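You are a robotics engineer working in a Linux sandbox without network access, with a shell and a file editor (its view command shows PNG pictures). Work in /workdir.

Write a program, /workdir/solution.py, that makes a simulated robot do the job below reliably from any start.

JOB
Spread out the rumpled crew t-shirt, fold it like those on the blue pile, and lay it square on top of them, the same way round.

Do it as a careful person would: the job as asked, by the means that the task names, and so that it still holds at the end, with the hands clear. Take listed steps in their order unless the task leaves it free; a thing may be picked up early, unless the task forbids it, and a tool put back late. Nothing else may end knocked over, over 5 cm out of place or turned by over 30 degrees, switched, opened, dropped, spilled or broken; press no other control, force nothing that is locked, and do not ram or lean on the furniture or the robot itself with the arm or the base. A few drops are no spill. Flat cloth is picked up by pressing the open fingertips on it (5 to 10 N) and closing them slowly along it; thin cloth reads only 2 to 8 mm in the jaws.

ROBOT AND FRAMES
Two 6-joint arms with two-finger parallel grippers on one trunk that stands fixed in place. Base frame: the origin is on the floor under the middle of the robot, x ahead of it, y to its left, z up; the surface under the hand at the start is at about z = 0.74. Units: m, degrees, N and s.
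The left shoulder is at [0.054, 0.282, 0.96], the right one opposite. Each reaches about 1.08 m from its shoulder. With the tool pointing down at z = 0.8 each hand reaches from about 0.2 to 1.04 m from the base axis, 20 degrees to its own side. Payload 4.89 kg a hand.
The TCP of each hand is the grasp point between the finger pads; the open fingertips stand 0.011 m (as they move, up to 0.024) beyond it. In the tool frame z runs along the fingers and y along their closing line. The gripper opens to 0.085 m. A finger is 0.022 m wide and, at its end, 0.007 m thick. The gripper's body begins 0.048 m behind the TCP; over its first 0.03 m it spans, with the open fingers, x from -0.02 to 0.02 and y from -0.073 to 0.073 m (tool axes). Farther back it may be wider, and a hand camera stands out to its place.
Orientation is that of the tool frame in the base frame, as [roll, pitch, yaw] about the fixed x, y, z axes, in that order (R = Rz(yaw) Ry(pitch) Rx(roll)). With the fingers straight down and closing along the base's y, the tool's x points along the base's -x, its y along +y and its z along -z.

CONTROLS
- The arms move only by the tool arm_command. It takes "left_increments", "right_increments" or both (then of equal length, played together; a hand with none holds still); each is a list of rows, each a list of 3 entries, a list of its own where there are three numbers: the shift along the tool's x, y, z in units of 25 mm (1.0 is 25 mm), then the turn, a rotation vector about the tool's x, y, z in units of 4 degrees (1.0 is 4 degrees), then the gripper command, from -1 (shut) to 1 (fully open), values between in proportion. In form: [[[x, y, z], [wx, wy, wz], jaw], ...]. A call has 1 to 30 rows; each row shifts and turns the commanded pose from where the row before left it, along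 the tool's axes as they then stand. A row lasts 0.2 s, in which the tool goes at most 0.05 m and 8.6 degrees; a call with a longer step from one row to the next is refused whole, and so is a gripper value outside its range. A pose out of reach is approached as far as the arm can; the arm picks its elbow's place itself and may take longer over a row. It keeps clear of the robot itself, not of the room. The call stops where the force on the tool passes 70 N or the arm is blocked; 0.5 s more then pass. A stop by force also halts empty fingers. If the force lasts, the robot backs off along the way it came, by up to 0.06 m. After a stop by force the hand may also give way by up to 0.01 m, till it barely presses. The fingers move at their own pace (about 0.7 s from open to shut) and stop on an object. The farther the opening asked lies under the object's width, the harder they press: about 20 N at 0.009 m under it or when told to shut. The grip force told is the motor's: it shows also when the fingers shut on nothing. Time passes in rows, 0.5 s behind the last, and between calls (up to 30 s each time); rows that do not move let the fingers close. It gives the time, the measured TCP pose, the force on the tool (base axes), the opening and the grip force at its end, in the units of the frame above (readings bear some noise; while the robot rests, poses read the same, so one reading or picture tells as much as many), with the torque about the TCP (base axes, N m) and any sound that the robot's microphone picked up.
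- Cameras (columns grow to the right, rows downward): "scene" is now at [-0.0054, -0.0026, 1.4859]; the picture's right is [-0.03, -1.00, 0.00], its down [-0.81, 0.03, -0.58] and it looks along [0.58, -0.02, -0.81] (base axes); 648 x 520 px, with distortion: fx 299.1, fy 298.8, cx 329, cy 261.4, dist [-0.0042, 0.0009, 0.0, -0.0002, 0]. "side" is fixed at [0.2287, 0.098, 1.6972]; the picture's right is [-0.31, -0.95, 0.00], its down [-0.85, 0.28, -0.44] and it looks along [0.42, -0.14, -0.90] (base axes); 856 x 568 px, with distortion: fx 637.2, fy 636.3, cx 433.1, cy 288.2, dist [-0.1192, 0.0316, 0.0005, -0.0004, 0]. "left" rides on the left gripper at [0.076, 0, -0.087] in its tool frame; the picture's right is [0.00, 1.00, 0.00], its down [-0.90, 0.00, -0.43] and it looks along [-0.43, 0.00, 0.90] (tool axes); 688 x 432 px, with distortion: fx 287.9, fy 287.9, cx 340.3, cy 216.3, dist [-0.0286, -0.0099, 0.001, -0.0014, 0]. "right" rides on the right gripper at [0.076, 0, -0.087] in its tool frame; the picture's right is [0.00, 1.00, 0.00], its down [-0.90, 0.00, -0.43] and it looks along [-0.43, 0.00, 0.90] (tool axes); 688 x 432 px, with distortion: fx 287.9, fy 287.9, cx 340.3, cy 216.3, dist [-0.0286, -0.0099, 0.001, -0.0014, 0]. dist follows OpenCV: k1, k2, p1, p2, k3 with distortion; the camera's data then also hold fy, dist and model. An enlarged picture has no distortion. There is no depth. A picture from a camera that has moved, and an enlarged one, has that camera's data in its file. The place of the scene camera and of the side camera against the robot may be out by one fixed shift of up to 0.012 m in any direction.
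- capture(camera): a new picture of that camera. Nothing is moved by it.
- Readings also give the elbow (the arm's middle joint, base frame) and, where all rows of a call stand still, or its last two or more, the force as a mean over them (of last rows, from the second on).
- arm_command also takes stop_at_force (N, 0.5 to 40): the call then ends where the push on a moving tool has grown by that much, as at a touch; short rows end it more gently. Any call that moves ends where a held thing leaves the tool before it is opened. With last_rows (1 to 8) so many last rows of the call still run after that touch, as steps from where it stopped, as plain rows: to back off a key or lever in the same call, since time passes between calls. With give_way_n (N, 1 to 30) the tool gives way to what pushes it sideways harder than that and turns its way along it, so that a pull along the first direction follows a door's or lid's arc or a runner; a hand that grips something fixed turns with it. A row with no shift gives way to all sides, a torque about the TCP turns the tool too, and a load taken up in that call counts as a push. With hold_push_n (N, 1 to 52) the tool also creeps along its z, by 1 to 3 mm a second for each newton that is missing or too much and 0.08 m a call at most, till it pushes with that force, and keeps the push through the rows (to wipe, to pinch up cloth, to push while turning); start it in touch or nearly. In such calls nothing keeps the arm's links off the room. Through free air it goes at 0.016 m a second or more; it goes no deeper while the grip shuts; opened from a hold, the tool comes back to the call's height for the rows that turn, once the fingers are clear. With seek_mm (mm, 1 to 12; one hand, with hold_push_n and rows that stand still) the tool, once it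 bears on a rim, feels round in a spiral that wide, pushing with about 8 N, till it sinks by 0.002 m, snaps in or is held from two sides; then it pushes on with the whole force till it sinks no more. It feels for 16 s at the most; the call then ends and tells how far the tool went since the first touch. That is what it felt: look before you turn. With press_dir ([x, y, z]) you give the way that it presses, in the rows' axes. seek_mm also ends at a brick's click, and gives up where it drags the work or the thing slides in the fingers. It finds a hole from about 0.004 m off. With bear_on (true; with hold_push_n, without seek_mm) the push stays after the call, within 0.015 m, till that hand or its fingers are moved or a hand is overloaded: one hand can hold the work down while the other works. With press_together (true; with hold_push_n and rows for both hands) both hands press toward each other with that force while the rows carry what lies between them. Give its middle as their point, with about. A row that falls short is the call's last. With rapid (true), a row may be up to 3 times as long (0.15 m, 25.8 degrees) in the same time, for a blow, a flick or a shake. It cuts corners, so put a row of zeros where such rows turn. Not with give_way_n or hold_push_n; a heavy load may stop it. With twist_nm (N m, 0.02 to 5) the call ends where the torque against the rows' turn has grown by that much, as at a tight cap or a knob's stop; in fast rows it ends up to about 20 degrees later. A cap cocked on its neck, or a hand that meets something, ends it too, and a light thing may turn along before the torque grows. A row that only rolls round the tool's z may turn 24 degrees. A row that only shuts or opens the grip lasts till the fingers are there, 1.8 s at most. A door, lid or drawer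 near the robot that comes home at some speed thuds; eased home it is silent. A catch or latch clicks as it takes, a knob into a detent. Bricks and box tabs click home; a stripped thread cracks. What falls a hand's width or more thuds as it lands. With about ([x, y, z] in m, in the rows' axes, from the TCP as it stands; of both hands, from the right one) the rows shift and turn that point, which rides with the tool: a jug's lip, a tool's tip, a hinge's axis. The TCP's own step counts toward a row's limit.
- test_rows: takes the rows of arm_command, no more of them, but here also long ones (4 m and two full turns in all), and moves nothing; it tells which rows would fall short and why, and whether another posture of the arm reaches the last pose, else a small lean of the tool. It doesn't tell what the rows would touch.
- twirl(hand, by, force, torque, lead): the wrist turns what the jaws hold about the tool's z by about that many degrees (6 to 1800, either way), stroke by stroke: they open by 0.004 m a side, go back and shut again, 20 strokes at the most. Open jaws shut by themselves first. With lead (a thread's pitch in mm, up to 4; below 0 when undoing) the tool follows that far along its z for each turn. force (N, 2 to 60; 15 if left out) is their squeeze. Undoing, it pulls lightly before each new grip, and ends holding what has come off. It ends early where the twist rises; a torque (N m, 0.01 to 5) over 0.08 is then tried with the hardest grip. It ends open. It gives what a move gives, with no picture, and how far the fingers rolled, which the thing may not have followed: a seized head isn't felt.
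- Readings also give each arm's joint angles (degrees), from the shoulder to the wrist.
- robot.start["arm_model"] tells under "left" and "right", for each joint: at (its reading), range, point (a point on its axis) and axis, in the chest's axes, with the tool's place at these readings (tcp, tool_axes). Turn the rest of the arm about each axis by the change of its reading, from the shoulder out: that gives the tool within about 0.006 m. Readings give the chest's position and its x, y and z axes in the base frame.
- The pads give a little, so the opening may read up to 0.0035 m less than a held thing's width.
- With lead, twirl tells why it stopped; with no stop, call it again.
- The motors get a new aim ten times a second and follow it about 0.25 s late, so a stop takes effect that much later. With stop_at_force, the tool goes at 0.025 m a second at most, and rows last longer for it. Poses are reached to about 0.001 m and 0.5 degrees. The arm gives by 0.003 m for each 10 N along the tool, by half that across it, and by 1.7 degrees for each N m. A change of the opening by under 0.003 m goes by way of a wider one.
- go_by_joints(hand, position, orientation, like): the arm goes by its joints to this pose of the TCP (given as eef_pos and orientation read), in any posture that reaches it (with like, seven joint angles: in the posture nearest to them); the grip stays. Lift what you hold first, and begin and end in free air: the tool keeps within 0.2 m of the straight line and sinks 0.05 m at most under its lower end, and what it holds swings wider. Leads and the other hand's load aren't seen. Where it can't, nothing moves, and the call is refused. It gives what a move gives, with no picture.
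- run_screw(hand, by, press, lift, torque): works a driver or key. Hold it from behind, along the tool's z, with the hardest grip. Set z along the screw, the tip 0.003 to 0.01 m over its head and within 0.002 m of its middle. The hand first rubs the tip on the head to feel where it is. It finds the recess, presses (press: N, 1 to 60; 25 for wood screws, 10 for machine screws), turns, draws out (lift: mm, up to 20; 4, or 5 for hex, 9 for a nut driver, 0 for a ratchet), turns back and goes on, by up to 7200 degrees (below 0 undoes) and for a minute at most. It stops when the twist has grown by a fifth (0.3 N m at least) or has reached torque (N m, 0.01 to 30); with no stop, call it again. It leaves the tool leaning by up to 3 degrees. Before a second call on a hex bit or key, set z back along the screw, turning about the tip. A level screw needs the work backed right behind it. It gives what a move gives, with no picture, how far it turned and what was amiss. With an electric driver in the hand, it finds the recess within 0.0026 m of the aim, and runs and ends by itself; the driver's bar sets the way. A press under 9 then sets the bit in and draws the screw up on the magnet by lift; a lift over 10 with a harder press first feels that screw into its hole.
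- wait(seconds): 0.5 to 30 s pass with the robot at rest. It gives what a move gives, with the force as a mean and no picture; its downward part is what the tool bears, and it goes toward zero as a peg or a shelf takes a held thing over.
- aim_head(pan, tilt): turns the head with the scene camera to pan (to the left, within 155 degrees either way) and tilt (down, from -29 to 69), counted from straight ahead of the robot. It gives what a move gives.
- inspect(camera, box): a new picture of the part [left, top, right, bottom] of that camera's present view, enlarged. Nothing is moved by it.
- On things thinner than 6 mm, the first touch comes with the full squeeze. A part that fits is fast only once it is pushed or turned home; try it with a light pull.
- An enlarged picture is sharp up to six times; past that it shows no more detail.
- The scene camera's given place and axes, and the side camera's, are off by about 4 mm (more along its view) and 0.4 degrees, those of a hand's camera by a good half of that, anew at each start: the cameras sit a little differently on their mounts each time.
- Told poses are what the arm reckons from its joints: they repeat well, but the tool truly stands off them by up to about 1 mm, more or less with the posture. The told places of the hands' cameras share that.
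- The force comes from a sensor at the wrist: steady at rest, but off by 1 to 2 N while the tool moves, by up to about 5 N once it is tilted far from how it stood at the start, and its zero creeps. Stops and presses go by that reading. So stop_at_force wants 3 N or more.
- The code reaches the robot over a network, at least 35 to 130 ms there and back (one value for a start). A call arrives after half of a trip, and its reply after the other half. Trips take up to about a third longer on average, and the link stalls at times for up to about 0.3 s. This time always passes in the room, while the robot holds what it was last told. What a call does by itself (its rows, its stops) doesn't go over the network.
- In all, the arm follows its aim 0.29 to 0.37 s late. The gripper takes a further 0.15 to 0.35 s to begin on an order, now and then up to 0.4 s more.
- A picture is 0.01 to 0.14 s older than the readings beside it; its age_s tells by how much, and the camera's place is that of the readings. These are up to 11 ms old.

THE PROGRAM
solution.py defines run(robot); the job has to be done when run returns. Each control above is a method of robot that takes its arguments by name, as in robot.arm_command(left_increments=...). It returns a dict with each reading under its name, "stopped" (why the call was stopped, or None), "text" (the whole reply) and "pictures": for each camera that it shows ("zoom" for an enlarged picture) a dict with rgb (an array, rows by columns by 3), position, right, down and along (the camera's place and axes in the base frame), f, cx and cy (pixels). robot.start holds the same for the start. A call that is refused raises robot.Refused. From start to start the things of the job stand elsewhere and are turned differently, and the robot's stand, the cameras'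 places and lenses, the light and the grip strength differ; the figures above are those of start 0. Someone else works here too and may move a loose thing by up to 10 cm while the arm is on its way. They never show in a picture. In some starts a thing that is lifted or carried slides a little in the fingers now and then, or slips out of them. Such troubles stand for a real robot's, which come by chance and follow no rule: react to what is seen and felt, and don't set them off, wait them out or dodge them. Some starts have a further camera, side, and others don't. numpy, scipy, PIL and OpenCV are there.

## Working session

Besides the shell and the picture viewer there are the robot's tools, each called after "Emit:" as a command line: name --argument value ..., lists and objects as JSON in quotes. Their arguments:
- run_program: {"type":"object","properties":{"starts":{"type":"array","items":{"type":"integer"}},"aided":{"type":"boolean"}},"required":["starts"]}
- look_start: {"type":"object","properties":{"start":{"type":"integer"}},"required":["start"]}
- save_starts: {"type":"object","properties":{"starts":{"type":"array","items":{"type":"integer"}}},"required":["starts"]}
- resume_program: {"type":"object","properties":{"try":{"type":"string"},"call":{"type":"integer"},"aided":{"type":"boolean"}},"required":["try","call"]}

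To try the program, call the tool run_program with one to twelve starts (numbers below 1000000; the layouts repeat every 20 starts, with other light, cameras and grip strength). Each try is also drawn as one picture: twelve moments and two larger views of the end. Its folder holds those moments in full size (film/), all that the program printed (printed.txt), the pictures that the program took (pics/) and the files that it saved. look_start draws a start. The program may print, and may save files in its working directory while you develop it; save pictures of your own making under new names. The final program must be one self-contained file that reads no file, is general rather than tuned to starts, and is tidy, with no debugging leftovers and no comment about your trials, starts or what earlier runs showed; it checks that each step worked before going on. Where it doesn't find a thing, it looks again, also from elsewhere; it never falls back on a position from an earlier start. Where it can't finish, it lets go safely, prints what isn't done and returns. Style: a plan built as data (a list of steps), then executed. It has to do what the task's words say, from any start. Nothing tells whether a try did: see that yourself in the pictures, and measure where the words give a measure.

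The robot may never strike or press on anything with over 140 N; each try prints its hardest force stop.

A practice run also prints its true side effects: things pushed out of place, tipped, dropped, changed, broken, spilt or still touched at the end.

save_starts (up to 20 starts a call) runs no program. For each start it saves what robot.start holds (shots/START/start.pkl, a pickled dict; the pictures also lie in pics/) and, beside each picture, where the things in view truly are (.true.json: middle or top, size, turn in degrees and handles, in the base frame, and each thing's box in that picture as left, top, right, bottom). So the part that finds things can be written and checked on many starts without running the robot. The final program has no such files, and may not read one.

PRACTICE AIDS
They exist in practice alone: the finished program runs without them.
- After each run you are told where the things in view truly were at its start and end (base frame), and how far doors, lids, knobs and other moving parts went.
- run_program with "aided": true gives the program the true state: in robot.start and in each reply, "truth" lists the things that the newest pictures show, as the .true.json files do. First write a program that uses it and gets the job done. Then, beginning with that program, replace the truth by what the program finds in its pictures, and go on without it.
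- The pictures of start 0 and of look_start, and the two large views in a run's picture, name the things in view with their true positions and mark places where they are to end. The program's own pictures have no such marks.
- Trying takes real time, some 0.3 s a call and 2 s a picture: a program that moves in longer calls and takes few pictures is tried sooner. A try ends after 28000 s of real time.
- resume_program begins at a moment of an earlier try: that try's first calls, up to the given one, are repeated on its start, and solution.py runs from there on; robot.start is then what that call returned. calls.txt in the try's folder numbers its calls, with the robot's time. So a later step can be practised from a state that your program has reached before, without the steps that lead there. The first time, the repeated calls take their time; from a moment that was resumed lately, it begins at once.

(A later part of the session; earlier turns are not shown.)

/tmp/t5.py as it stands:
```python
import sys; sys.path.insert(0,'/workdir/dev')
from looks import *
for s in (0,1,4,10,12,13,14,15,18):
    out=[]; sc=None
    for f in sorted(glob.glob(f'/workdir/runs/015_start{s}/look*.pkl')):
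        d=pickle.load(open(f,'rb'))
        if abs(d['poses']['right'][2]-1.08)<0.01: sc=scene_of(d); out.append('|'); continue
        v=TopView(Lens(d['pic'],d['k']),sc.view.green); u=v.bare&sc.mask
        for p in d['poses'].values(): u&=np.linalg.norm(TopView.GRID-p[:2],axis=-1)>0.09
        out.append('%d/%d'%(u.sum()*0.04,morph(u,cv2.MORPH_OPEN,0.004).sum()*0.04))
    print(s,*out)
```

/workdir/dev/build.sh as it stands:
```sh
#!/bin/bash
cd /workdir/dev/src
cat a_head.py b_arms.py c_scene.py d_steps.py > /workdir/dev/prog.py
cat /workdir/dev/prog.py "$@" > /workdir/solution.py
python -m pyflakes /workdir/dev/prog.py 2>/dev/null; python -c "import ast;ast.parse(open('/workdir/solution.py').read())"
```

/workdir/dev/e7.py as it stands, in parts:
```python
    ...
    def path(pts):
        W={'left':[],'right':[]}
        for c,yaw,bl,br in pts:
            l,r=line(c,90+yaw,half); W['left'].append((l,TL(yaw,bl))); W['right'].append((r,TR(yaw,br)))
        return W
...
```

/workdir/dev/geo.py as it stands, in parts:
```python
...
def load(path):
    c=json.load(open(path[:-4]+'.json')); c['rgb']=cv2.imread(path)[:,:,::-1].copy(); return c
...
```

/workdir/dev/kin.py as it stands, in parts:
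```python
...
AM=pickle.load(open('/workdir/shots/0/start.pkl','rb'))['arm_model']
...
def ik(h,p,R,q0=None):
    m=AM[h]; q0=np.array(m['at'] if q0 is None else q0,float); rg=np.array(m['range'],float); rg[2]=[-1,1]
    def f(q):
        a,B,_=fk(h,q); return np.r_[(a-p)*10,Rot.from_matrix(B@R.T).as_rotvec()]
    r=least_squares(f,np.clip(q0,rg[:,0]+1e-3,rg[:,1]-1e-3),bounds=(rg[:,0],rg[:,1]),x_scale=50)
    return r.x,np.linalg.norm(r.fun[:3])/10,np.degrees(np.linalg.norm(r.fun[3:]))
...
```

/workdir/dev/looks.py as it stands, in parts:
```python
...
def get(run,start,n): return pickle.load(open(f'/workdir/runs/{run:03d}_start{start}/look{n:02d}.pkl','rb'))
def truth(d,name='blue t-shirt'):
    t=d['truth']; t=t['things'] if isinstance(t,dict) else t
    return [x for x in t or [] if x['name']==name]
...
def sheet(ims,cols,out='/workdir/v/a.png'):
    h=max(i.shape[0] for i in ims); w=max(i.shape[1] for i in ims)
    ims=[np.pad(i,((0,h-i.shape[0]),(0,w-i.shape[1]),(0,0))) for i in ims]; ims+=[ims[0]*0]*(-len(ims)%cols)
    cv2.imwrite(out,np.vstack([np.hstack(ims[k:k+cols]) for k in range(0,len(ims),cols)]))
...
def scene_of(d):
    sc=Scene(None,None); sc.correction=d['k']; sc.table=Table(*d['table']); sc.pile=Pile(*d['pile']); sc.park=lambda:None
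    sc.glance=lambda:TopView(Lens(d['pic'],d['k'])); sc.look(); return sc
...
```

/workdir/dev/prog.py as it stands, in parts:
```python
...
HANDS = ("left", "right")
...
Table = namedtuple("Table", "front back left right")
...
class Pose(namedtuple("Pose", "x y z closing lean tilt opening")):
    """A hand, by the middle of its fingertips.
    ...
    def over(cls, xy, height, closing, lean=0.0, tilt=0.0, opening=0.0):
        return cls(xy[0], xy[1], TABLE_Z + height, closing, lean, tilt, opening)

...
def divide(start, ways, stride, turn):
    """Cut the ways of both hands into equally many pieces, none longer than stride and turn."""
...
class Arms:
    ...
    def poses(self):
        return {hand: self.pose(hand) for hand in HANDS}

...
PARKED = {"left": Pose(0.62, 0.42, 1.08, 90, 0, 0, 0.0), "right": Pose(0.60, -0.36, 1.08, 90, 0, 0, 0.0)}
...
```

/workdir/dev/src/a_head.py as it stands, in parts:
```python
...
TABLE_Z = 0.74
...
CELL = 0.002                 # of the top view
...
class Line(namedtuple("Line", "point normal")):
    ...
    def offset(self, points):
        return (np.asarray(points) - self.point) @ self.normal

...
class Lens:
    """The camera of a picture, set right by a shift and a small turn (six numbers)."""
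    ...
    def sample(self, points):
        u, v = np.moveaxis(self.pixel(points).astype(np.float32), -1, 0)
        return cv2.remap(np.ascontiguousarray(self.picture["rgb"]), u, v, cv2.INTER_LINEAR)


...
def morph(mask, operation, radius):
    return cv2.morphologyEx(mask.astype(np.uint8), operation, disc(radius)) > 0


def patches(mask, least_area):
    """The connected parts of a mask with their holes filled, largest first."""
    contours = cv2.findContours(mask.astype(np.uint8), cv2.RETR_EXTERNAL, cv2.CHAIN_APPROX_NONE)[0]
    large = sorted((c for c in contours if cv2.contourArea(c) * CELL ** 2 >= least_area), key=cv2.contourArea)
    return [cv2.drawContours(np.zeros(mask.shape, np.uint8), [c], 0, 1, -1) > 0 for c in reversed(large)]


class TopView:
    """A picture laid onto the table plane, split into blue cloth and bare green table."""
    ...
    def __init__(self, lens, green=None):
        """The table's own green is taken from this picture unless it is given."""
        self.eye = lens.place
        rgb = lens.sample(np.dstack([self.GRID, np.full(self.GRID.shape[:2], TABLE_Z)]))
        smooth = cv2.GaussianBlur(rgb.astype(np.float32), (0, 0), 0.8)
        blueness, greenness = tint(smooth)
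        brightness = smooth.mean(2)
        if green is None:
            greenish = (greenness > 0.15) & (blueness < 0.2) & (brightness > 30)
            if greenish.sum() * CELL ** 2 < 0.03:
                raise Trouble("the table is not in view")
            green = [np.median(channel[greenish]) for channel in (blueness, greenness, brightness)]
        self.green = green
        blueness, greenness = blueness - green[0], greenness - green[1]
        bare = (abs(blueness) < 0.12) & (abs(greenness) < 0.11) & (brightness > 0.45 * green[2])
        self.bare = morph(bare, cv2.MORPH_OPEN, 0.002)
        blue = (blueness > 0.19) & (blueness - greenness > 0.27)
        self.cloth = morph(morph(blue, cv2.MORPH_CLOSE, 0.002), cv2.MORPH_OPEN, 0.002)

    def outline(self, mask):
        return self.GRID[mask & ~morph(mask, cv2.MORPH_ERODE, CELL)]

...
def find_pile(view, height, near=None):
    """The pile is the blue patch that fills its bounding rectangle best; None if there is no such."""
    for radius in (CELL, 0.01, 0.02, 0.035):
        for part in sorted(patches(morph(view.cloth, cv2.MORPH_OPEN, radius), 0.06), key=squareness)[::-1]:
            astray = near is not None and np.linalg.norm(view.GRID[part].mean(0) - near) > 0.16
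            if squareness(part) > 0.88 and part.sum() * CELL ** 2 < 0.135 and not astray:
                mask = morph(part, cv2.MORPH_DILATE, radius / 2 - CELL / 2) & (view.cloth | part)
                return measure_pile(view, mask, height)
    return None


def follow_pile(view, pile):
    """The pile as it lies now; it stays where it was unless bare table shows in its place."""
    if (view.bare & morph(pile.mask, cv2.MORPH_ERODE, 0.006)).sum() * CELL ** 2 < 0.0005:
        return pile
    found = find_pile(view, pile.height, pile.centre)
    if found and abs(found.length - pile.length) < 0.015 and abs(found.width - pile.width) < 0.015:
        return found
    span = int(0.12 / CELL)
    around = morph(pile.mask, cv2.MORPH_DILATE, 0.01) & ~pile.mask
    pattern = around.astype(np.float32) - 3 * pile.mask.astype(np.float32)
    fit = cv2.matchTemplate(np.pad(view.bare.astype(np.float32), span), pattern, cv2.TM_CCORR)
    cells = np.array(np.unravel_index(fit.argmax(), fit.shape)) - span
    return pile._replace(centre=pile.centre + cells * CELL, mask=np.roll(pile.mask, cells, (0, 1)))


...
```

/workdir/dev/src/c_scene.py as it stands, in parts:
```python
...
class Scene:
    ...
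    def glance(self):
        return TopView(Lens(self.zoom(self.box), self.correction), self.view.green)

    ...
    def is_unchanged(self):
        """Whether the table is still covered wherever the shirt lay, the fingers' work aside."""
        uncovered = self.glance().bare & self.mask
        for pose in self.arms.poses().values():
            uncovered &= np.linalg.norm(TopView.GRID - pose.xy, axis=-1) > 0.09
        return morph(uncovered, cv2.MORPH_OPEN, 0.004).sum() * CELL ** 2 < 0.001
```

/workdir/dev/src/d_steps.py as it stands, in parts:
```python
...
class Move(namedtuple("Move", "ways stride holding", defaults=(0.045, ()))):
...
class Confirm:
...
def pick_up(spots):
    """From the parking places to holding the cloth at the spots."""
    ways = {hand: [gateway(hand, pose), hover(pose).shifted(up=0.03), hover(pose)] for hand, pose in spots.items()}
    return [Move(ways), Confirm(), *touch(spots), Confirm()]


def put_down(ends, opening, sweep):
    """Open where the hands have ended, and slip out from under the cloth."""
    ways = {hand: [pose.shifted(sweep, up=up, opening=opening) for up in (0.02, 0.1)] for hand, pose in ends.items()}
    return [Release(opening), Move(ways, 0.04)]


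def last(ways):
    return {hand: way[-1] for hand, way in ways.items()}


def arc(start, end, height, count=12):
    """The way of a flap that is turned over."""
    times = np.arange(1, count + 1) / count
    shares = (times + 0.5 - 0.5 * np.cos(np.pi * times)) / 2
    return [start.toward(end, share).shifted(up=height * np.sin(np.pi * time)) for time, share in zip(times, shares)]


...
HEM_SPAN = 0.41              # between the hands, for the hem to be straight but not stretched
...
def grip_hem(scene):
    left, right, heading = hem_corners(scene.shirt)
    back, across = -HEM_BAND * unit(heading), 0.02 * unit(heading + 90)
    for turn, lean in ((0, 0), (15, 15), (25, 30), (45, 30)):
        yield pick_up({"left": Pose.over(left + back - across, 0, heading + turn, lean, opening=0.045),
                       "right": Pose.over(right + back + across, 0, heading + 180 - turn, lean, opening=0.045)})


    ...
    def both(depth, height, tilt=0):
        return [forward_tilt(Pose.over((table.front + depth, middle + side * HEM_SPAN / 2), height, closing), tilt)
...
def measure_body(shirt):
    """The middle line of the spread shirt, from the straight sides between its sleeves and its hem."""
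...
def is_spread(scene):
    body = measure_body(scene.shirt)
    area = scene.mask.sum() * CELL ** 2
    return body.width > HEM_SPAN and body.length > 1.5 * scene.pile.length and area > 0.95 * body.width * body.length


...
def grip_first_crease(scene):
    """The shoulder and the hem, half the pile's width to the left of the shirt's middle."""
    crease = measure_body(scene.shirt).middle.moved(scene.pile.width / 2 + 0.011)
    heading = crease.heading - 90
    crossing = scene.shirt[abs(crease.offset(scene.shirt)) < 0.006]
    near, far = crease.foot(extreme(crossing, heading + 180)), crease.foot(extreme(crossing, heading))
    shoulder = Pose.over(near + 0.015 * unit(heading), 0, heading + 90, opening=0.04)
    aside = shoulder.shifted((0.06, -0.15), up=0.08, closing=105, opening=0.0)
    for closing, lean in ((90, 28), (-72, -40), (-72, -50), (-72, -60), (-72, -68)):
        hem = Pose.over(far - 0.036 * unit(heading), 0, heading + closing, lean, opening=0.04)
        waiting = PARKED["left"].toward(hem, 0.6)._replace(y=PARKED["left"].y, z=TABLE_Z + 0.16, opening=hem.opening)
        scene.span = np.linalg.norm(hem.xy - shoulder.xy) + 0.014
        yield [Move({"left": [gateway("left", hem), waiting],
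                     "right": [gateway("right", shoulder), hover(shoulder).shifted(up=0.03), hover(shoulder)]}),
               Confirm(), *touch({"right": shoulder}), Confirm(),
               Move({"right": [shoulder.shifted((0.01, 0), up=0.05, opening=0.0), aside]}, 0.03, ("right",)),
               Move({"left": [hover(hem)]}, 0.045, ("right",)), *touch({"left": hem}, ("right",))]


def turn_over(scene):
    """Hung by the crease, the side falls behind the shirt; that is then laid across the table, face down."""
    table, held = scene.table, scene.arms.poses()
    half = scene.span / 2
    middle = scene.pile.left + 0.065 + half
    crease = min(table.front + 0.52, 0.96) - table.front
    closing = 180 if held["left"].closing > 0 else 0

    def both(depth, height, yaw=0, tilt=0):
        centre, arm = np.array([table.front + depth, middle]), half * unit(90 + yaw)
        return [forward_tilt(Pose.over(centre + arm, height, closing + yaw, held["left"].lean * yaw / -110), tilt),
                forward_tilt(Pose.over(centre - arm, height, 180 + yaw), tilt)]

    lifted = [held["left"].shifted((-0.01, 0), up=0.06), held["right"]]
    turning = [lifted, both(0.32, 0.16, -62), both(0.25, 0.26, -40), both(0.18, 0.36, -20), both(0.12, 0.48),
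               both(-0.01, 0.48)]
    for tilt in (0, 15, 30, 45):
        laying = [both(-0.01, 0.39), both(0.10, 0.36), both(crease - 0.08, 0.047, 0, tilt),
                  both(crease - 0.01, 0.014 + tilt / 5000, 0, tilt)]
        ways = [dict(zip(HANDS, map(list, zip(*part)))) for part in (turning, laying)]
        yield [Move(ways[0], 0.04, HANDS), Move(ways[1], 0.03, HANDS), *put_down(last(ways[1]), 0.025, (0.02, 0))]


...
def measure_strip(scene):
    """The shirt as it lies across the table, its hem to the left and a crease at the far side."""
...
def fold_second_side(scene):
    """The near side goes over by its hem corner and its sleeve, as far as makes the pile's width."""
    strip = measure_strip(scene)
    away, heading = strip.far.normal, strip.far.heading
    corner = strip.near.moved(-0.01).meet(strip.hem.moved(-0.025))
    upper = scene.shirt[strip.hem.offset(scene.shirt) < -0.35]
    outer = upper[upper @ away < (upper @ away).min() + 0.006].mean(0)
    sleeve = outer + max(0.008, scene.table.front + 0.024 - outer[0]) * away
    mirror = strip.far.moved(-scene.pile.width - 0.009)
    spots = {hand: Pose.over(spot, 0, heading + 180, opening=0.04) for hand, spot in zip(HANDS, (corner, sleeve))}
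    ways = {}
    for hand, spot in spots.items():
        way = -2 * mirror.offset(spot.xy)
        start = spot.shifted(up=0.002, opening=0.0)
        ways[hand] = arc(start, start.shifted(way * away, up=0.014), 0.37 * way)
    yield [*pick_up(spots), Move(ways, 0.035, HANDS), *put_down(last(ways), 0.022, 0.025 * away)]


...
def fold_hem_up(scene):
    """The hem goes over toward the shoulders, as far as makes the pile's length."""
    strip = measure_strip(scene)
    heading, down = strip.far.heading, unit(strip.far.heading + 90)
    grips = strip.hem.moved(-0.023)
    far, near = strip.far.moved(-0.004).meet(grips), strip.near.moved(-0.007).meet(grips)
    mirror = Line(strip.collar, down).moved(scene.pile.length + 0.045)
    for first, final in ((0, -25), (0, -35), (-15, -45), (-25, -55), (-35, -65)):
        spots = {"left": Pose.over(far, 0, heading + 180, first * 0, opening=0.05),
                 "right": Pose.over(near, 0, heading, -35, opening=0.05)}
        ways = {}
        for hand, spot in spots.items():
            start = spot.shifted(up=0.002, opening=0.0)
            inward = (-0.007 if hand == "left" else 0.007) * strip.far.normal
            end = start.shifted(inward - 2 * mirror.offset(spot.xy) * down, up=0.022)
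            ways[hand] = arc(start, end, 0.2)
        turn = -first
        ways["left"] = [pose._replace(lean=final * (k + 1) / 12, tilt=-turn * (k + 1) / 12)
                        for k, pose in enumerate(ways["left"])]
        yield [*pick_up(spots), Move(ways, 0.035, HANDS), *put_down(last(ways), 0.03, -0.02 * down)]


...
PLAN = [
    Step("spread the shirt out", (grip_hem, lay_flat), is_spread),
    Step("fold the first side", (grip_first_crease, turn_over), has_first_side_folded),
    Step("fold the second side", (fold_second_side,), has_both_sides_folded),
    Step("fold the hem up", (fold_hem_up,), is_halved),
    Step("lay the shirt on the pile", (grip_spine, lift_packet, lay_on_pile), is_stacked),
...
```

View /workdir/v/a.png

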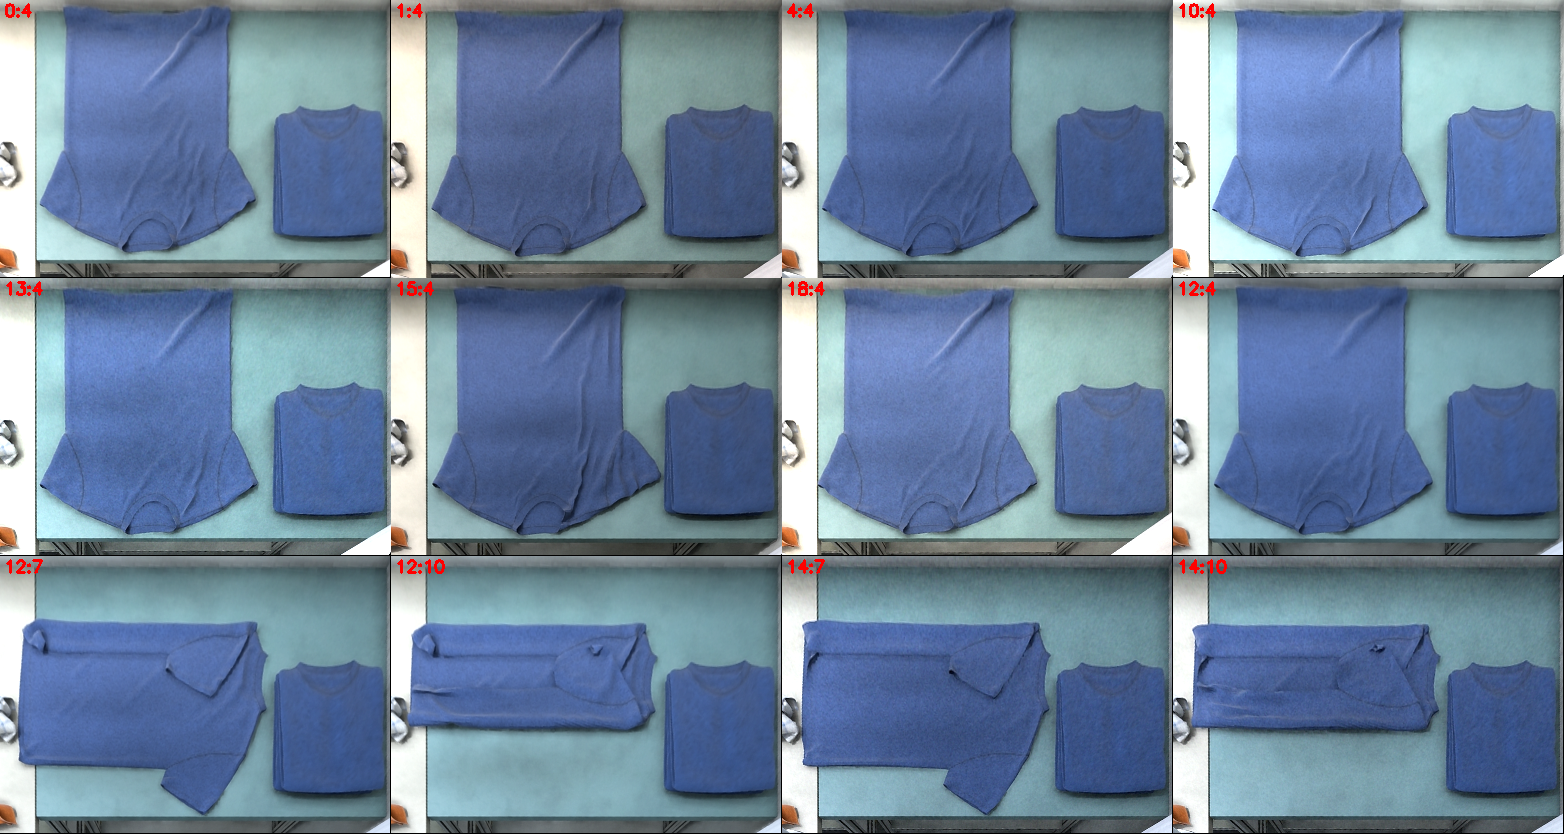

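```bash
cd /workdir/dev; cat > /tmp/t6.py <<'E'
import sys; sys.path.insert(0,'/workdir/dev')
from looks import *
ims=[]
for s in (10,13):
    sc=scene_of(get(15,s,4)); d=get(15,s,5); L=Lens(d['pic'],d['k']); v=TopView(L,sc.view.green)
    rgb=L.sample(np.dstack([v.GRID,np.full(v.GRID.shape[:2],TABLE_Z)]))
    u=morph(v.bare&sc.mask,cv2.MORPH_OPEN,0.004); print(np.percentile(rgb[u],[10,50,90],axis=0).tolist(), np.percentile(rgb[v.bare&~sc.mask],[10,50,90],axis=0).tolist(),sc.view.green)
    a=rgb[::-1,::-1,::-1].copy(); b=a.copy(); b[v.bare[::-1,::-1]]=(0,255,0); b[v.cloth[::-1,::-1]]=(255,0,0)
    ims+=[a[140:560,80:680],b[140:560,80:680]]
sheet(ims,2)
E
python /tmp/t6.py
```

```text
[[165.0, 223.0, 246.0], [177.0, 236.0, 254.0], [189.0, 244.0, 255.0]] [[84.0, 105.0, 107.0], [153.0, 185.0, 189.0], [179.0, 239.0, 255.0]] [np.float32(0.009346008), np.float32(0.22459173), np.float32(137.123)]
[[132.60000000000002, 172.0, 196.9], [163.0, 220.0, 252.0], [189.0, 236.7, 255.0]] [[58.0, 76.0, 79.0], [92.0, 122.0, 127.0], [159.0, 219.0, 252.0]] [np.float32(0.030982256), np.float32(0.2655189), np.float32(119.472275)]
```

View /workdir/v/a.png

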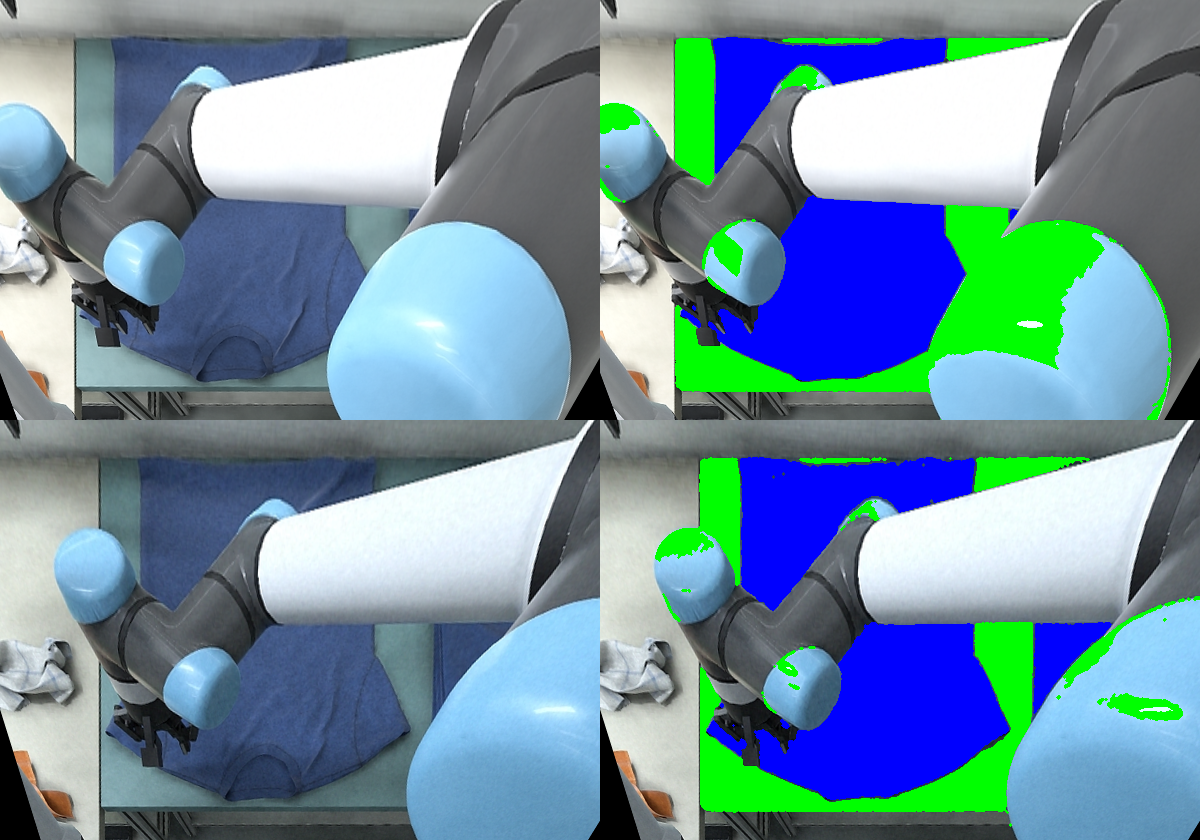

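```bash
cd /workdir/dev/src; python - <<'E'
s=open('a_head.py').read()
s=s.replace("""        self.bare = morph(bare, cv2.MORPH_OPEN, 0.002)
""","""        self.bare = morph(bare, cv2.MORPH_OPEN, 0.002)
        self.glare = morph(smooth.max(2) > 225, cv2.MORPH_DILATE, 0.004)
""")
s=s.replace("""    def outline(self, mask):""","""    def uncovered(self, mask):
        \"\"\"The area of the mask in which the table shows; glare on the arms has its colour too.\"\"\"
        return area(morph(mask & self.bare & ~self.glare, cv2.MORPH_OPEN, 0.004))

    def outline(self, mask):""")
s=s.replace("""def patches(mask, least_area):""","""def area(mask):
    return mask.sum() * CELL ** 2


def patches(mask, least_area):""")
s=s.replace("greenish.sum() * CELL ** 2","area(greenish)").replace("part.sum() * CELL ** 2","area(part)")
s=s.replace("(view.bare & morph(pile.mask, cv2.MORPH_ERODE, 0.006)).sum() * CELL ** 2 < 0.0005","view.uncovered(pile.mask) < 0.001")
open('a_head.py','w').write(s)
s=open('c_scene.py').read()
s=s[:s.index("        uncovered = self.glance().bare")]+"""        untouched = self.mask.copy()
        for pose in self.arms.poses().values():
            untouched &= np.linalg.norm(TopView.GRID - pose.xy, axis=-1) > 0.09
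        return self.glance().uncovered(untouched) < 0.0012
"""
open('c_scene.py','w').write(s)
s=open('d_steps.py').read()
s=s.replace("""    area = scene.mask.sum() * CELL ** 2
    return body.width > HEM_SPAN and body.length > 1.5 * scene.pile.length and area > 0.95 * body.width * body.length""","""    filled = area(scene.mask) > 0.95 * body.width * body.length
    return filled and body.width > HEM_SPAN and body.length > 1.5 * scene.pile.length""")
s=s.replace("scene.mask.sum() * CELL ** 2","area(scene.mask)")
open('d_steps.py','w').write(s)
E
../build.sh z_debug.py; cd ..; sed -i "s|out.append('%d/%d'.*|out.append('%d'%(1e4*v.uncovered(u)))|" /tmp/t5.py; python /tmp/t5.py
cat > /tmp/t7.py <<'E'
import sys; sys.path.insert(0,'/workdir/dev')
from looks import *
for s in (0,1,4,10,12,13,14,15,18):
    d=get(15,s,4); sc=scene_of(d); b=measure_body(sc.shirt); t=truth(d)[0]; tm=np.array(t['top_edge_middle'] if 'top_edge_middle' in t else [0,0,0])
    if s==0: print(t)
    print(s,b.middle.heading-90,b.width,b.length,area(sc.mask),is_spread(sc))
for s in (12,14):
  for n in (7,10):
    d=get(15,s,n); sc=scene_of(d); st=measure_strip(sc); print(s,n,st,{k:v for k,v in truth(d)[0].items() if k not in('name','box')}, -st.far.offset(st.near.point))
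E
python /tmp/t7.py; grep -v glance ../runs/015_start14/log.txt | sed -n '24,52p' | cut -c1-200
```

```text
0 | 0 0 | 1 | 0 | 0 | |
1 | 0 0 | 0 | 0 | 0 | |
4 | 0 0 | 0 | 0 | 0 | |
10 | 0 0 | 0 | 0 | 0 | |
12 | 0 0 | 0 0 | 0 0 | 0 | 0 | 0 | |
13 | 0 0 | 0 | 0 | 0 | |
14 | 0 0 | 0 0 | 0 0 | 0 | 0 | 0 | |
15 | 0 0 | 4 | 4 | 4 | |
18 | 0 0 | 0 | 0 | 0 | |
{'name': 'blue t-shirt', 'centre': [0.639, 0.072, 0.744], 'corners': [[0.441, 0.366, 0.763], [0.457, -0.224, 0.751], [0.984, -0.142, 0.746], [0.968, 0.302, 0.755]], 'top_z': 0.778, 'own_corners': [[0.971, -0.14, 0.742], [0.966, 0.302, 0.741], [0.438, 0.332, 0.75], [0.449, -0.202, 0.748]], 'lies_open': 0.86, 'neck': [0.323, 0.074, 0.743]}
0 -0.6152629074992717 0.4506583198640277 0.6867095317447285 0.30774399999999996 True
1 -0.11127477561036869 0.4526880050477736 0.6885580301791304 0.309388 True
4 -0.17817599614365065 0.45309031934085375 0.6908549554120615 0.310424 True
10 0.2131158073636925 0.45391308285584664 0.6866201412686365 0.31038 True
12 0.06078074204644679 0.45990446831795373 0.6918150272760801 0.31795999999999996 True
13 0.26910090375722007 0.4589050781437454 0.6847627112911155 0.312328 True
14 -0.2589838076886508 0.45568731603067725 0.6869241335930147 0.311196 True
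15 0.4891713795033752 0.45538837555322514 0.6924379482648249 0.31786 True
18 -0.3999279641705584 0.45585239775552905 0.6859796182825377 0.312116 True
12 7 Strip(far=Line(point=array([0.872, 0.052]), normal=array([ 1.   , -0.019])), near=Line(point=array([0.492, 0.19 ]), normal=array([-1.   ,  0.025])), hem=Line(point=array([0.672, 0.383]), normal=array([0.046, 0.999])), collar=array([ 0.637, -0.296])) {'centre': [0.684, 0.015, 0.744], 'corners': [[0.351, -0.132, 0.744], [0.868, -0.275, 0.748], [0.867, 0.375, 0.743], [0.496, 0.378, 0.757]], 'top_z': 0.769, 'own_corners': [[0.496, 0.378, 0.757], [0.792, 0.315, 0.752], [0.689, -0.167, 0.748], [0.37, -0.15, 0.751]], 'lies_open': 0.79, 'neck': [0.72, -0.295, 0.742]} 0.3821644822530659
12 10 Strip(far=Line(point=array([0.865, 0.061]), normal=array([ 1.   , -0.005])), near=Line(point=array([0.601, 0.192]), normal=array([-0.999,  0.045])), hem=Line(point=array([0.764, 0.38 ]), normal=array([0.041, 0.999])), collar=array([ 0.768, -0.292])) {'centre': [0.729, 0.017, 0.746], 'corners': [[0.597, 0.384, 0.742], [0.601, -0.269, 0.755], [0.864, -0.27, 0.747], [0.852, 0.38, 0.743]], 'top_z': 0.776, 'own_corners': [[0.699, 0.372, 0.75], [0.781, 0.317, 0.752], [0.685, -0.161, 0.745], [0.793, -0.151, 0.771]], 'lies_open': 0.53, 'neck': [0.716, -0.29, 0.742]} 0.2647482538382111
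14 7 Strip(far=Line(point=array([0.819, 0.1  ]), normal=array([ 1.   , -0.021])), near=Line(point=array([0.44 , 0.238]), normal=array([-1.   ,  0.014])), hem=Line(point=array([0.622, 0.43 ]), normal=array([0.02, 1.  ])), collar=array([ 0.586, -0.249])) {'centre': [0.633, 0.063, 0.744], 'corners': [[0.437, 0.425, 0.749], [0.318, -0.103, 0.75], [0.82, -0.228, 0.746], [0.814, 0.423, 0.754]], 'top_z': 0.763, 'own_corners': [[0.437, 0.425, 0.749], [0.757, 0.409, 0.743], [0.637, -0.12, 0.746], [0.318, -0.103, 0.75]], 'lies_open': 0.79, 'neck': [0.67, -0.247, 0.742]} 0.3820943148229498
14 10 Strip(far=Line(point=array([0.813, 0.105]), normal=array([ 1.   , -0.007])), near=Line(point=array([0.545, 0.239]), normal=array([-1.   ,  0.019])), hem=Line(point=array([0.71 , 0.429]), normal=array([0.04 , 0.999])), collar=array([ 0.725, -0.247])) {'centre': [0.676, 0.065, 0.746], 'corners': [[0.544, 0.432, 0.743], [0.537, -0.221, 0.753], [0.814, -0.224, 0.746], [0.803, 0.426, 0.754]], 'top_z': 0.768, 'own_corners': [[0.647, 0.411, 0.762], [0.746, 0.41, 0.743], [0.632, -0.115, 0.745], [0.75, -0.106, 0.762]], 'lies_open': 0.53, 'neck': [0.666, -0.242, 0.742]} 0.2689576417568165
37 [66.5|672] n=8 L [0.813 0.42  0.922] F=[-0.8 -0.7  1. ] w=40.8 R [0.426 0.082 0.841] F=[0.6 0.  0.1] w=4.0 
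38 [68.5|690] n=6 L [0.922 0.23  0.831] F=[-1.1 -0.4  1.8] w=40.8 R [0.426 0.082 0.841] F=[ 0.8  0.4 -0.2] w=4.0 
39 [69.7|699] n=2 L [0.94  0.23  0.771] F=[-0.8 -0.6  2.2] w=40.8 R [0.426 0.083 0.841] F=[ 0.3 -0.2  0.7] w=4.0 
40 [71.5|714] n=5 L [0.941 0.23  0.768] F=[-1.1 -0.5  2.7] w=40.8 R [0.426 0.083 0.841] F=[0.8 0.  0.7] w=4.0 
41 [74.8|750] n=2 L [0.942 0.23  0.769] F=[-1.5 -0.6  5.7] w=4.4 R [0.426 0.083 0.841] F=[ 0.3 -0.2  0.2] w=4.0 
== turn_over from call 41
43 [82.0|874] n=27 L [0.293 0.392 1.244] F=[-0.1 -1.  -0.5] w=4.0 R [ 0.29  -0.212  1.242] F=[ 0.3  0.9 -0.2] w=4.0 
44 [88.4|976] n=27 L [0.809 0.389 0.777] F=[-1.2 -0.3  1.6] w=4.0 R [ 0.807 -0.212  0.776] F=[-0.3 -0.1  1. ] w=4.0 
45 [90.0|993] n=1 L [0.809 0.389 0.777] F=[0.  0.3 0.5] w=24.8 R [ 0.807 -0.212  0.776] F=[ 0.1 -0.8  0.4] w=24.8 
46 [91.7|1005] n=4 L [0.829 0.388 0.877] F=[0.  0.1 0.3] w=24.8 R [ 0.83  -0.212  0.877] F=[0.3 0.1 0. ] w=24.8 
47 [95.1|1008] n=13 L [0.62  0.419 1.103] F=[-0.1  0.1  0.6] w=0.0 R [ 0.6   -0.359  1.103] F=[ 0.3  0.  -0.5] w=0.0 
== fold_second_side from call 48
50 [99.9|1014] n=14 L [0.453 0.408 0.837] F=[-0.2  0.   0.5] w=40.0 R [ 0.323 -0.08   0.837] F=[0.5 0.1 0.4] w=40.0 
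52 [101.2|1018] n=2 L [0.452 0.409 0.774] F=[0.  0.2 0.6] w=40.0 R [ 0.323 -0.079  0.775] F=[-0.1 -0.4  0.2] w=40.0 
53 [103.0|1032] n=5 L [0.452 0.409 0.766] F=[0.1 0.5 0.7] w=40.0 R [ 0.323 -0.079  0.765] F=[-0.2 -1.   2.1] w=40.4 
54 [108.9|1099] n=2 L [0.453 0.409 0.767] F=[-0.7 -0.1  5.8] w=2.7 R [ 0.324 -0.079  0.766] F=[ 1.5 -1.5  5.8] w=4.0 
56 [114.9|1204] n=24 L [0.619 0.404 0.776] F=[-0.6  0.3  1.5] w=2.7 R [ 0.728 -0.088  0.776] F=[-0.7  0.   0.9] w=4.0 
57 [116.2|1225] n=1 L [0.619 0.404 0.776] F=[-0.2  0.4  0.9] w=22.0 R [ 0.728 -0.088  0.775] F=[ 0.4 -0.3  0.6] w=22.0 
58 [117.8|1247] n=4 L [0.645 0.405 0.878] F=[-0.3 -0.1  0.3] w=22.0 R [ 0.754 -0.088  0.879] F=[ 1.  -0.2  0.6] w=22.0 
59 [121.3|1250] n=13 L [0.62  0.42  1.102] F=[-0.1  0.2  0.1] w=0.0 R [ 0.599 -0.361  1.101] F=[ 0.4 -0.4  0. ] w=0.0 
== fold_hem_up from call 60
62 [126.3|1258] n=19 L [0.813 0.401 0.839] F=[-0.5  0.3  1. ] w=50.4 R [0.558 0.374 0.823] F=[ 1.  -1.8  2.2] w=50.0 
64 [127.9|1261] n=1 L [0.813 0.401 0.839] F=[-0.4  0.5  0.5] w=40.4 R [0.558 0.374 0.823] F=[ 1.8 -2.1  2.2] w=40.0 
65 [132.6|1266] n=20 L [0.619 0.42  1.103] F=[0.1 0.  0.3] w=0.0 R [ 0.602 -0.361  1.103] F=[ 0.7 -0.4  0.1] w=0.0 
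== fold_hem_up from call 66
68 [137.7|1272] n=19 L [0.81  0.401 0.837] F=[-0.4  0.1  0.7] w=49.6 R [0.555 0.376 0.827] F=[ 1.2 -1.7  3.3] w=50.4 
70 [139.3|1276] n=1 L [0.81  0.401 0.837] F=[0.1 0.  0.4] w=39.6 R [0.555 0.376 0.827] F=[ 1.3 -1.5  2.7] w=40.4 
71 [143.8|1281] n=19 L [0.62  0.419 1.103] F=[-0.1  0.3  0.3] w=0.0 R [ 0.601 -0.361  1.101] F=[-0.1 -0.2  0.4] w=0.0 
== fold_hem_up from call 72
```

```bash
cd /workdir/dev; sed -i 's|moved(scene.pile.width / 2 + 0.011)|moved(scene.pile.width / 2 + 0.005)|; s|strip.far.moved(-scene.pile.width - 0.009)|strip.far.moved(-scene.pile.width - 0.015)|' src/d_steps.py; ./build.sh z_debug.py; cat > reach.py <<'E'
import sys; sys.path.insert(0,'/workdir/dev')
from looks import *
from kin import ik,AM
from geo import load
class Fake:
    def __init__(s): s.p=dict(PARKED); s.q={h:None for h in HANDS}
    def poses(s): return dict(s.p)
    def short(s,stages):
        now=dict(s.p); worst={h:(0,None) for h in HANDS}; q=dict(s.q)
        for ways in stages:
            pcs=divide(now,ways,0.15,30)
            for h,ps in pcs.items():
                for p in ps:
                    q[h],e,a=ik(h,p.tcp,p.rotation,q[h])
                    if e+a/500>worst[h][0]: worst[h]=(e+a/500,p)
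                now[h]=ps[-1]
        return worst,now,q
def trial(sc,stage):
    for i,acts in enumerate(stage(sc)):
        w,now,q=sc.arms.short([a.ways for a in acts if isinstance(a,Move)])
        if max(v[0] for v in w.values())<0.002:
            sc.arms.p,sc.arms.q=now,q; print('  ',stage.__name__,'option',i,*[f'{h[0]} {np.array(p[:6]).round(2)}' for h,p in now.items()]); return True
    print('  ',stage.__name__,'FAILS',*[f'{h[0]} {v[0]:.3f} {np.array(v[1][:6]).round(2)}' for h,v in w.items() if v[0]>0.002]); return False
def shifted(d,dx,ds,dy=0):
    sc=scene_of(d); t=sc.table
    sc.table=Table(t.front+dx,t.back+dx,t.left+dy,t.right+dy); sc.pile=sc.pile._replace(centre=sc.pile.centre+[dx,dy]); sc.shirt=sc.shirt+[ds,dy]; sc.arms=Fake()
    sc.glance=lambda:None
    return sc
import prog; prog_follow=prog.follow_pile
if __name__=='__main__':
  d4=dict(get(15,0,4)); d4['pic']=load('../runs/008_start0/pics/072_zoom.png')
  for dx,dy in [tuple(map(float,a.split(','))) for a in sys.argv[1:]]:
    print('stand',dx,dy)
    for step,d,ds in zip(PLAN,(get(15,14,1),get(15,14,4),get(15,14,7),get(15,14,10),d4),(dx,min(dx,0.12),min(dx,0.14),min(dx,0.14),min(dx,0.14))):
        prog.follow_pile=prog_follow; sc=shifted(d,dx,ds,dy); prog.follow_pile=lambda v,p:p
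        for st in step.stages:
            if not trial(sc,st): break
E
time python reach.py 0,0 0.05,-0.05 0.1,0 0.2,0
```

```text
Still running in the background as job /tmp/bash_jobs.1000/c720b45ff645 (pid 3782).
```

```bash
cat /tmp/bash_jobs.1000/c720b45ff645/stdout; kill -- -$(cat /tmp/bash_jobs.1000/c720b45ff645/pid); cd /workdir/dev; python -c "
from kin import *
import numpy as np
np.set_printoptions(precision=4,suppress=True)
for h in AM:
    m=AM[h]; print(h)
    for i in range(7): print(m['at'][i],m['range'][i],np.array(m['point'][i]),np.array(m['axis'][i]))
    print(m['tcp'],m['tool_axes'])
"
```

```text
left
2.43 [-170.0, 170.0] [0.06 0.42 0.  ] [ 0.  0. -1.]
24.13 [-95.0, 112.0] [0.0542 0.2821 0.    ] [0.0423 0.9991 0.    ]
0.0 [0.0, 0.0] [0.0542 0.2821 0.    ] [0. 0. 0.]
80.34 [2.0, 164.0] [0.2333 0.4056 0.3879] [0.0423 0.9991 0.    ]
104.49 [-66.0, 273.0] [0.6125 0.3896 0.2898] [-0.0423 -0.9991  0.    ]
89.99 [-170.0, 170.0] [0.6072 0.2627 0.2898] [ 0.9991 -0.0423  0.0002]
2.43 [-175.0, 175.0] [0.7071 0.2584 0.1899] [-0.0002  0.0002  1.    ]
[0.7071, 0.2584, 0.0478] [[-1.0, 0.0, -0.0002], [0.0, 1.0, -0.0002], [0.0002, -0.0002, -1.0]]
right
-10.14 [-170.0, 170.0] [ 0.06 -0.42  0.  ] [0. 0. 1.]
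14.88 [-95.0, 112.0] [ 0.0843 -0.2842  0.    ] [0.176  0.9844 0.    ]
0.0 [0.0, 0.0] [ 0.0843 -0.2842  0.    ] [0. 0. 0.]
84.15 [2.0, 164.0] [ 0.1687 -0.4323  0.4107] [0.176  0.9844 0.    ]
99.08 [-66.0, 273.0] [ 0.5498 -0.5005  0.3492] [-0.176  -0.9844  0.    ]
90.0 [-170.0, 170.0] [ 0.5721 -0.3754  0.3492] [-0.9844  0.176  -0.0008]
-10.1 [-175.0, 175.0] [ 0.6706 -0.3931  0.2493] [ 0.0008 -0.0002 -1.    ]
[0.6708, -0.3931, 0.1072] [[-1.0, 0.0006, -0.0008], [0.0006, 1.0, -0.0002], [0.0008, -0.0002, -1.0]]
```

```bash
cd /workdir/dev; python - <<'E'
s=open('reach.py').read()
s=s.replace("from kin import ik,AM\n","""def lack(h,p):
    R=p.rotation; z=R[:,2]; sg=1 if h=='left' else -1; W=p.tcp-0.242*z-[0.06,0.42*sg,0.96]
    az=np.arctan2(W[1],W[0])+sg*np.arcsin(0.127/np.hypot(*W[:2])); n=np.array([-np.sin(az),np.cos(az),0]); a=np.cross(z,n); a/=np.linalg.norm(a)
    P=W-0.1*a; n6=np.cross(a,z); q6=np.degrees(np.arctan2(np.cross(n6,R[:,1])@-z,n6@R[:,1])); g=p.closing-90-np.degrees(az); q6=g+(q6-g+180)%360-180
    return np.hypot(P[0]*np.cos(az)+P[1]*np.sin(az),P[2])-0.8165,q6
""")
s=s.replace("q[h],e,a=ik(h,p.tcp,p.rotation,q[h])","e,q6=lack(h,p); e=max(e,0); a=500*(abs(q6)>175)")
open('reach.py','w').write(s)
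E
time timeout 500 python reach.py 0,0 0.05,-0.05 0.1,0 0.2,0
```

```text
stand 0.0 0.0
   grip_hem option 0 l [ 0.71  0.28  0.75 17.    0.    0.  ] r [  0.82  -0.07   0.75 197.     0.     0.  ]
   lay_flat option 0 l [ 0.95  0.29  0.86  0.    0.   30.  ] r [  0.95  -0.12   0.86 180.     0.   -30.  ]
   grip_first_crease option 0 l [ 0.95  0.22  0.75 89.74 28.    0.  ] r [  0.43   0.08   0.82 105.     0.     0.  ]
   turn_over option 0 l [  0.83   0.39   0.85 180.     0.     0.  ] r [  0.83  -0.21   0.85 180.     0.     0.  ]
   fold_second_side option 0 l [  0.63   0.4    0.86 178.82   0.     0.  ] r [  0.74  -0.09   0.86 178.82   0.     0.  ]
   fold_hem_up option 0 l [  0.8   -0.09   0.86 179.58 -25.     0.  ] r [  0.56  -0.1    0.86  -0.42 -35.     0.  ]
   grip_spine option 0 l [  0.56   0.07   0.75  90.55  20.   -15.  ] r [  0.79   0.07   0.75 270.55 -25.     3.  ]
   lift_packet option 0 l [ 0.54 -0.16  1.16 40.   20.   15.  ] r [  0.69  -0.34   1.16 220.   -25.   -10.  ]
   lay_on_pile option 0 l [ 0.35 -0.3   0.91 -0.32 20.   20.  ] r [  0.36  -0.53   0.91 179.68 -25.    10.  ]
stand 0.05 -0.05
   grip_hem option 0 l [ 0.76  0.23  0.75 17.    0.    0.  ] r [  0.87  -0.12   0.75 197.     0.     0.  ]
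   lay_flat option 0 l [ 1.    0.24  0.86  0.    0.   30.  ] r [  1.    -0.17   0.86 180.     0.   -30.  ]
   grip_first_crease option 0 l [ 1.    0.17  0.75 89.71 28.    0.  ] r [  0.48   0.03   0.82 105.     0.     0.  ]
   turn_over option 0 l [  0.88   0.34   0.85 180.     0.     0.  ] r [  0.88  -0.26   0.85 180.     0.     0.  ]
   fold_second_side option 0 l [  0.68   0.35   0.86 178.82   0.     0.  ] r [  0.79  -0.14   0.86 178.82   0.     0.  ]
   fold_hem_up option 0 l [  0.85  -0.14   0.86 179.54 -25.     0.  ] r [  0.61  -0.15   0.86  -0.46 -35.     0.  ]
   grip_spine option 0 l [  0.61   0.02   0.75  90.42  20.   -15.  ] r [  0.83   0.02   0.75 270.42 -25.     3.  ]
   lift_packet option 0 l [ 0.59 -0.21  1.16 40.   20.   15.  ] r [  0.73  -0.39   1.16 220.   -25.   -10.  ]
   lay_on_pile option 1 l [ 0.4  -0.36  0.91 -0.32 20.   20.  ] r [  0.41  -0.58   0.91 179.68 -25.    10.  ]
stand 0.1 0.0
   grip_hem option 1 l [ 0.81  0.28  0.75 32.   15.    0.  ] r [  0.92  -0.07   0.75 182.    15.     0.  ]
   lay_flat option 0 l [ 1.05  0.29  0.86  0.    0.   30.  ] r [  1.05  -0.12   0.86 180.     0.   -30.  ]
   grip_first_crease option 0 l [ 1.05  0.22  0.75 89.74 28.    0.  ] r [  0.53   0.08   0.82 105.     0.     0.  ]
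   turn_over option 0 l [  0.93   0.39   0.85 180.     0.     0.  ] r [  0.93  -0.21   0.85 180.     0.     0.  ]
   fold_second_side option 0 l [  0.73   0.4    0.86 178.81   0.     0.  ] r [  0.84  -0.09   0.86 178.81   0.     0.  ]
   fold_hem_up option 1 l [  0.9   -0.09   0.86 179.55 -35.     0.  ] r [  0.66  -0.1    0.86  -0.45 -35.     0.  ]
   grip_spine option 0 l [  0.66   0.07   0.75  90.46  20.   -15.  ] r [  0.88   0.07   0.75 270.46 -25.     3.  ]
   lift_packet option 0 l [ 0.63 -0.16  1.16 40.   20.   15.  ] r [  0.77  -0.34   1.16 220.   -25.   -10.  ]
   lay_on_pile option 0 l [ 0.45 -0.31  0.91 -0.32 20.   20.  ] r [  0.46  -0.53   0.91 179.68 -25.    10.  ]
stand 0.2 0.0
   grip_hem FAILS r 0.005 [  1.02  -0.07   0.75 152.    30.     0.  ]
   grip_first_crease option 0 l [ 1.07  0.22  0.75 89.74 28.    0.  ] r [  0.55   0.08   0.82 105.     0.     0.  ]
   turn_over FAILS l 0.081 [  1.08   0.23   0.9  118.    15.78   0.  ]
   fold_second_side option 0 l [  0.77   0.4    0.86 178.79   0.     0.  ] r [  0.82  -0.09   0.86 178.79   0.     0.  ]
   fold_hem_up FAILS r 0.012 [  0.7    0.41   0.75  -0.44 -35.     0.  ]
   grip_spine option 0 l [  0.7    0.07   0.75  90.42  20.   -15.  ] r [  0.92   0.07   0.75 270.42 -25.     3.  ]
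   lift_packet option 0 l [ 0.63 -0.16  1.16 40.   20.   15.  ] r [  0.77  -0.33   1.16 220.   -25.   -10.  ]
   lay_on_pile option 5 l [ 0.55 -0.31  0.91 -0.32 20.   20.  ] r [  0.56  -0.53   0.91 179.68 -25.    10.  ]
real	0m2.333s
user	0m2.338s
sys	0m0.214s
```

```bash
cd /workdir/dev; python - <<'E'
s=open('src/d_steps.py').read()
s=s.replace("((0, 0), (15, 15), (25, 30), (45, 30))","((0, 0), (15, 15), (25, 30), (45, 30), (70, 30))")
s=s.replace("""    turning = [lifted, both(0.32, 0.16, -62), both(0.25, 0.26, -40), both(0.18, 0.36, -20), both(0.12, 0.48),
               both(-0.01, 0.48)]""","""    nearer = max(0.0, table.front - 0.38)
    turning = [lifted, both(0.32 - nearer, 0.16, -62), both(0.25 - nearer, 0.26, -40), both(0.18 - nearer, 0.36, -20),
               both(0.12 - nearer, 0.48), both(-0.01, 0.48)]""")
i=s.index("    for first, final in"); j=s.index("        yield [*pick_up(spots), Move(ways, 0.035, HANDS), *put_down(last(ways), 0.03, -0.02 * down)]")
s=s[:i]+'''    for turn, lean, tilt in ((0, -25, 0), (0, -35, 0), (-15, -35, -15), (-25, -45, -25), (-35, -55, -30)):
        spots = {"left": Pose.over(far, 0, heading + 180, opening=0.05),
                 "right": Pose.over(near, 0, heading + turn, -35, opening=0.05)}
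        starts = {hand: spot.shifted(up=0.002, opening=0.0) for hand, spot in spots.items()}
        ends = {"left": starts["left"].shifted(-0.007 * strip.far.normal, lean=lean, tilt=tilt),
                "right": starts["right"].shifted(0.007 * strip.far.normal, closing=heading)}
        ways = {hand: arc(starts[hand], end.shifted(-2 * mirror.offset(end.xy) * down, up=0.022), 0.2)
                for hand, end in ends.items()}
'''+s[j:]
open('src/d_steps.py','w').write(s)
E
./build.sh z_debug.py; python reach.py 0.2,0 0.15,-0.05
```

```text
stand 0.2 0.0
   grip_hem option 4 l [ 0.91  0.28  0.75 87.   30.    0.  ] r [  1.02  -0.07   0.75 127.    30.     0.  ]
   lay_flat option 10 l [ 1.09  0.29  0.88  0.    0.   45.  ] r [  1.09  -0.12   0.88 180.     0.   -45.  ]
   grip_first_crease option 0 l [ 1.07  0.22  0.75 89.74 28.    0.  ] r [  0.55   0.08   0.82 105.     0.     0.  ]
   turn_over option 1 l [  0.97   0.39   0.86 180.     0.   -15.  ] r [  0.97  -0.21   0.86 180.     0.   -15.  ]
   fold_second_side option 0 l [  0.77   0.4    0.86 178.79   0.     0.  ] r [  0.82  -0.09   0.86 178.79   0.     0.  ]
   fold_hem_up option 2 l [  0.94  -0.09   0.86 179.56 -35.   -15.  ] r [  0.7   -0.1    0.86  -0.44 -35.     0.  ]
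   grip_spine option 0 l [  0.7    0.07   0.75  90.42  20.   -15.  ] r [  0.92   0.07   0.75 270.42 -25.     3.  ]
   lift_packet option 0 l [ 0.63 -0.16  1.16 40.   20.   15.  ] r [  0.77  -0.33   1.16 220.   -25.   -10.  ]
   lay_on_pile option 5 l [ 0.55 -0.31  0.91 -0.32 20.   20.  ] r [  0.56  -0.53   0.91 179.68 -25.    10.  ]
stand 0.15 -0.05
   grip_hem option 2 l [ 0.86  0.23  0.75 42.   30.    0.  ] r [  0.97  -0.12   0.75 172.    30.     0.  ]
   lay_flat option 1 l [ 1.1   0.24  0.88  0.    0.   45.  ] r [  1.1   -0.17   0.88 180.     0.   -45.  ]
   grip_first_crease option 1 l [  1.07   0.17   0.75 -72.26 -40.     0.  ] r [  0.55   0.03   0.82 105.     0.     0.  ]
   turn_over option 1 l [ 0.97  0.34  0.86  0.    0.   15.  ] r [  0.97  -0.26   0.86 180.     0.   -15.  ]
   fold_second_side option 0 l [  0.77   0.36   0.86 178.81   0.     0.  ] r [  0.87  -0.14   0.86 178.81   0.     0.  ]
   fold_hem_up option 3 l [  0.94  -0.14   0.86 179.58 -45.   -25.  ] r [  0.7   -0.15   0.86  -0.42 -35.     0.  ]
   grip_spine option 0 l [  0.7    0.02   0.75  90.42  20.   -15.  ] r [  0.92   0.02   0.75 270.42 -25.     3.  ]
   lift_packet option 0 l [ 0.63 -0.21  1.16 40.   20.   15.  ] r [  0.77  -0.38   1.16 220.   -25.   -10.  ]
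   lay_on_pile FAILS l 0.003 [ 0.78 -0.36  1.15 -0.32 20.   70.  ]
```

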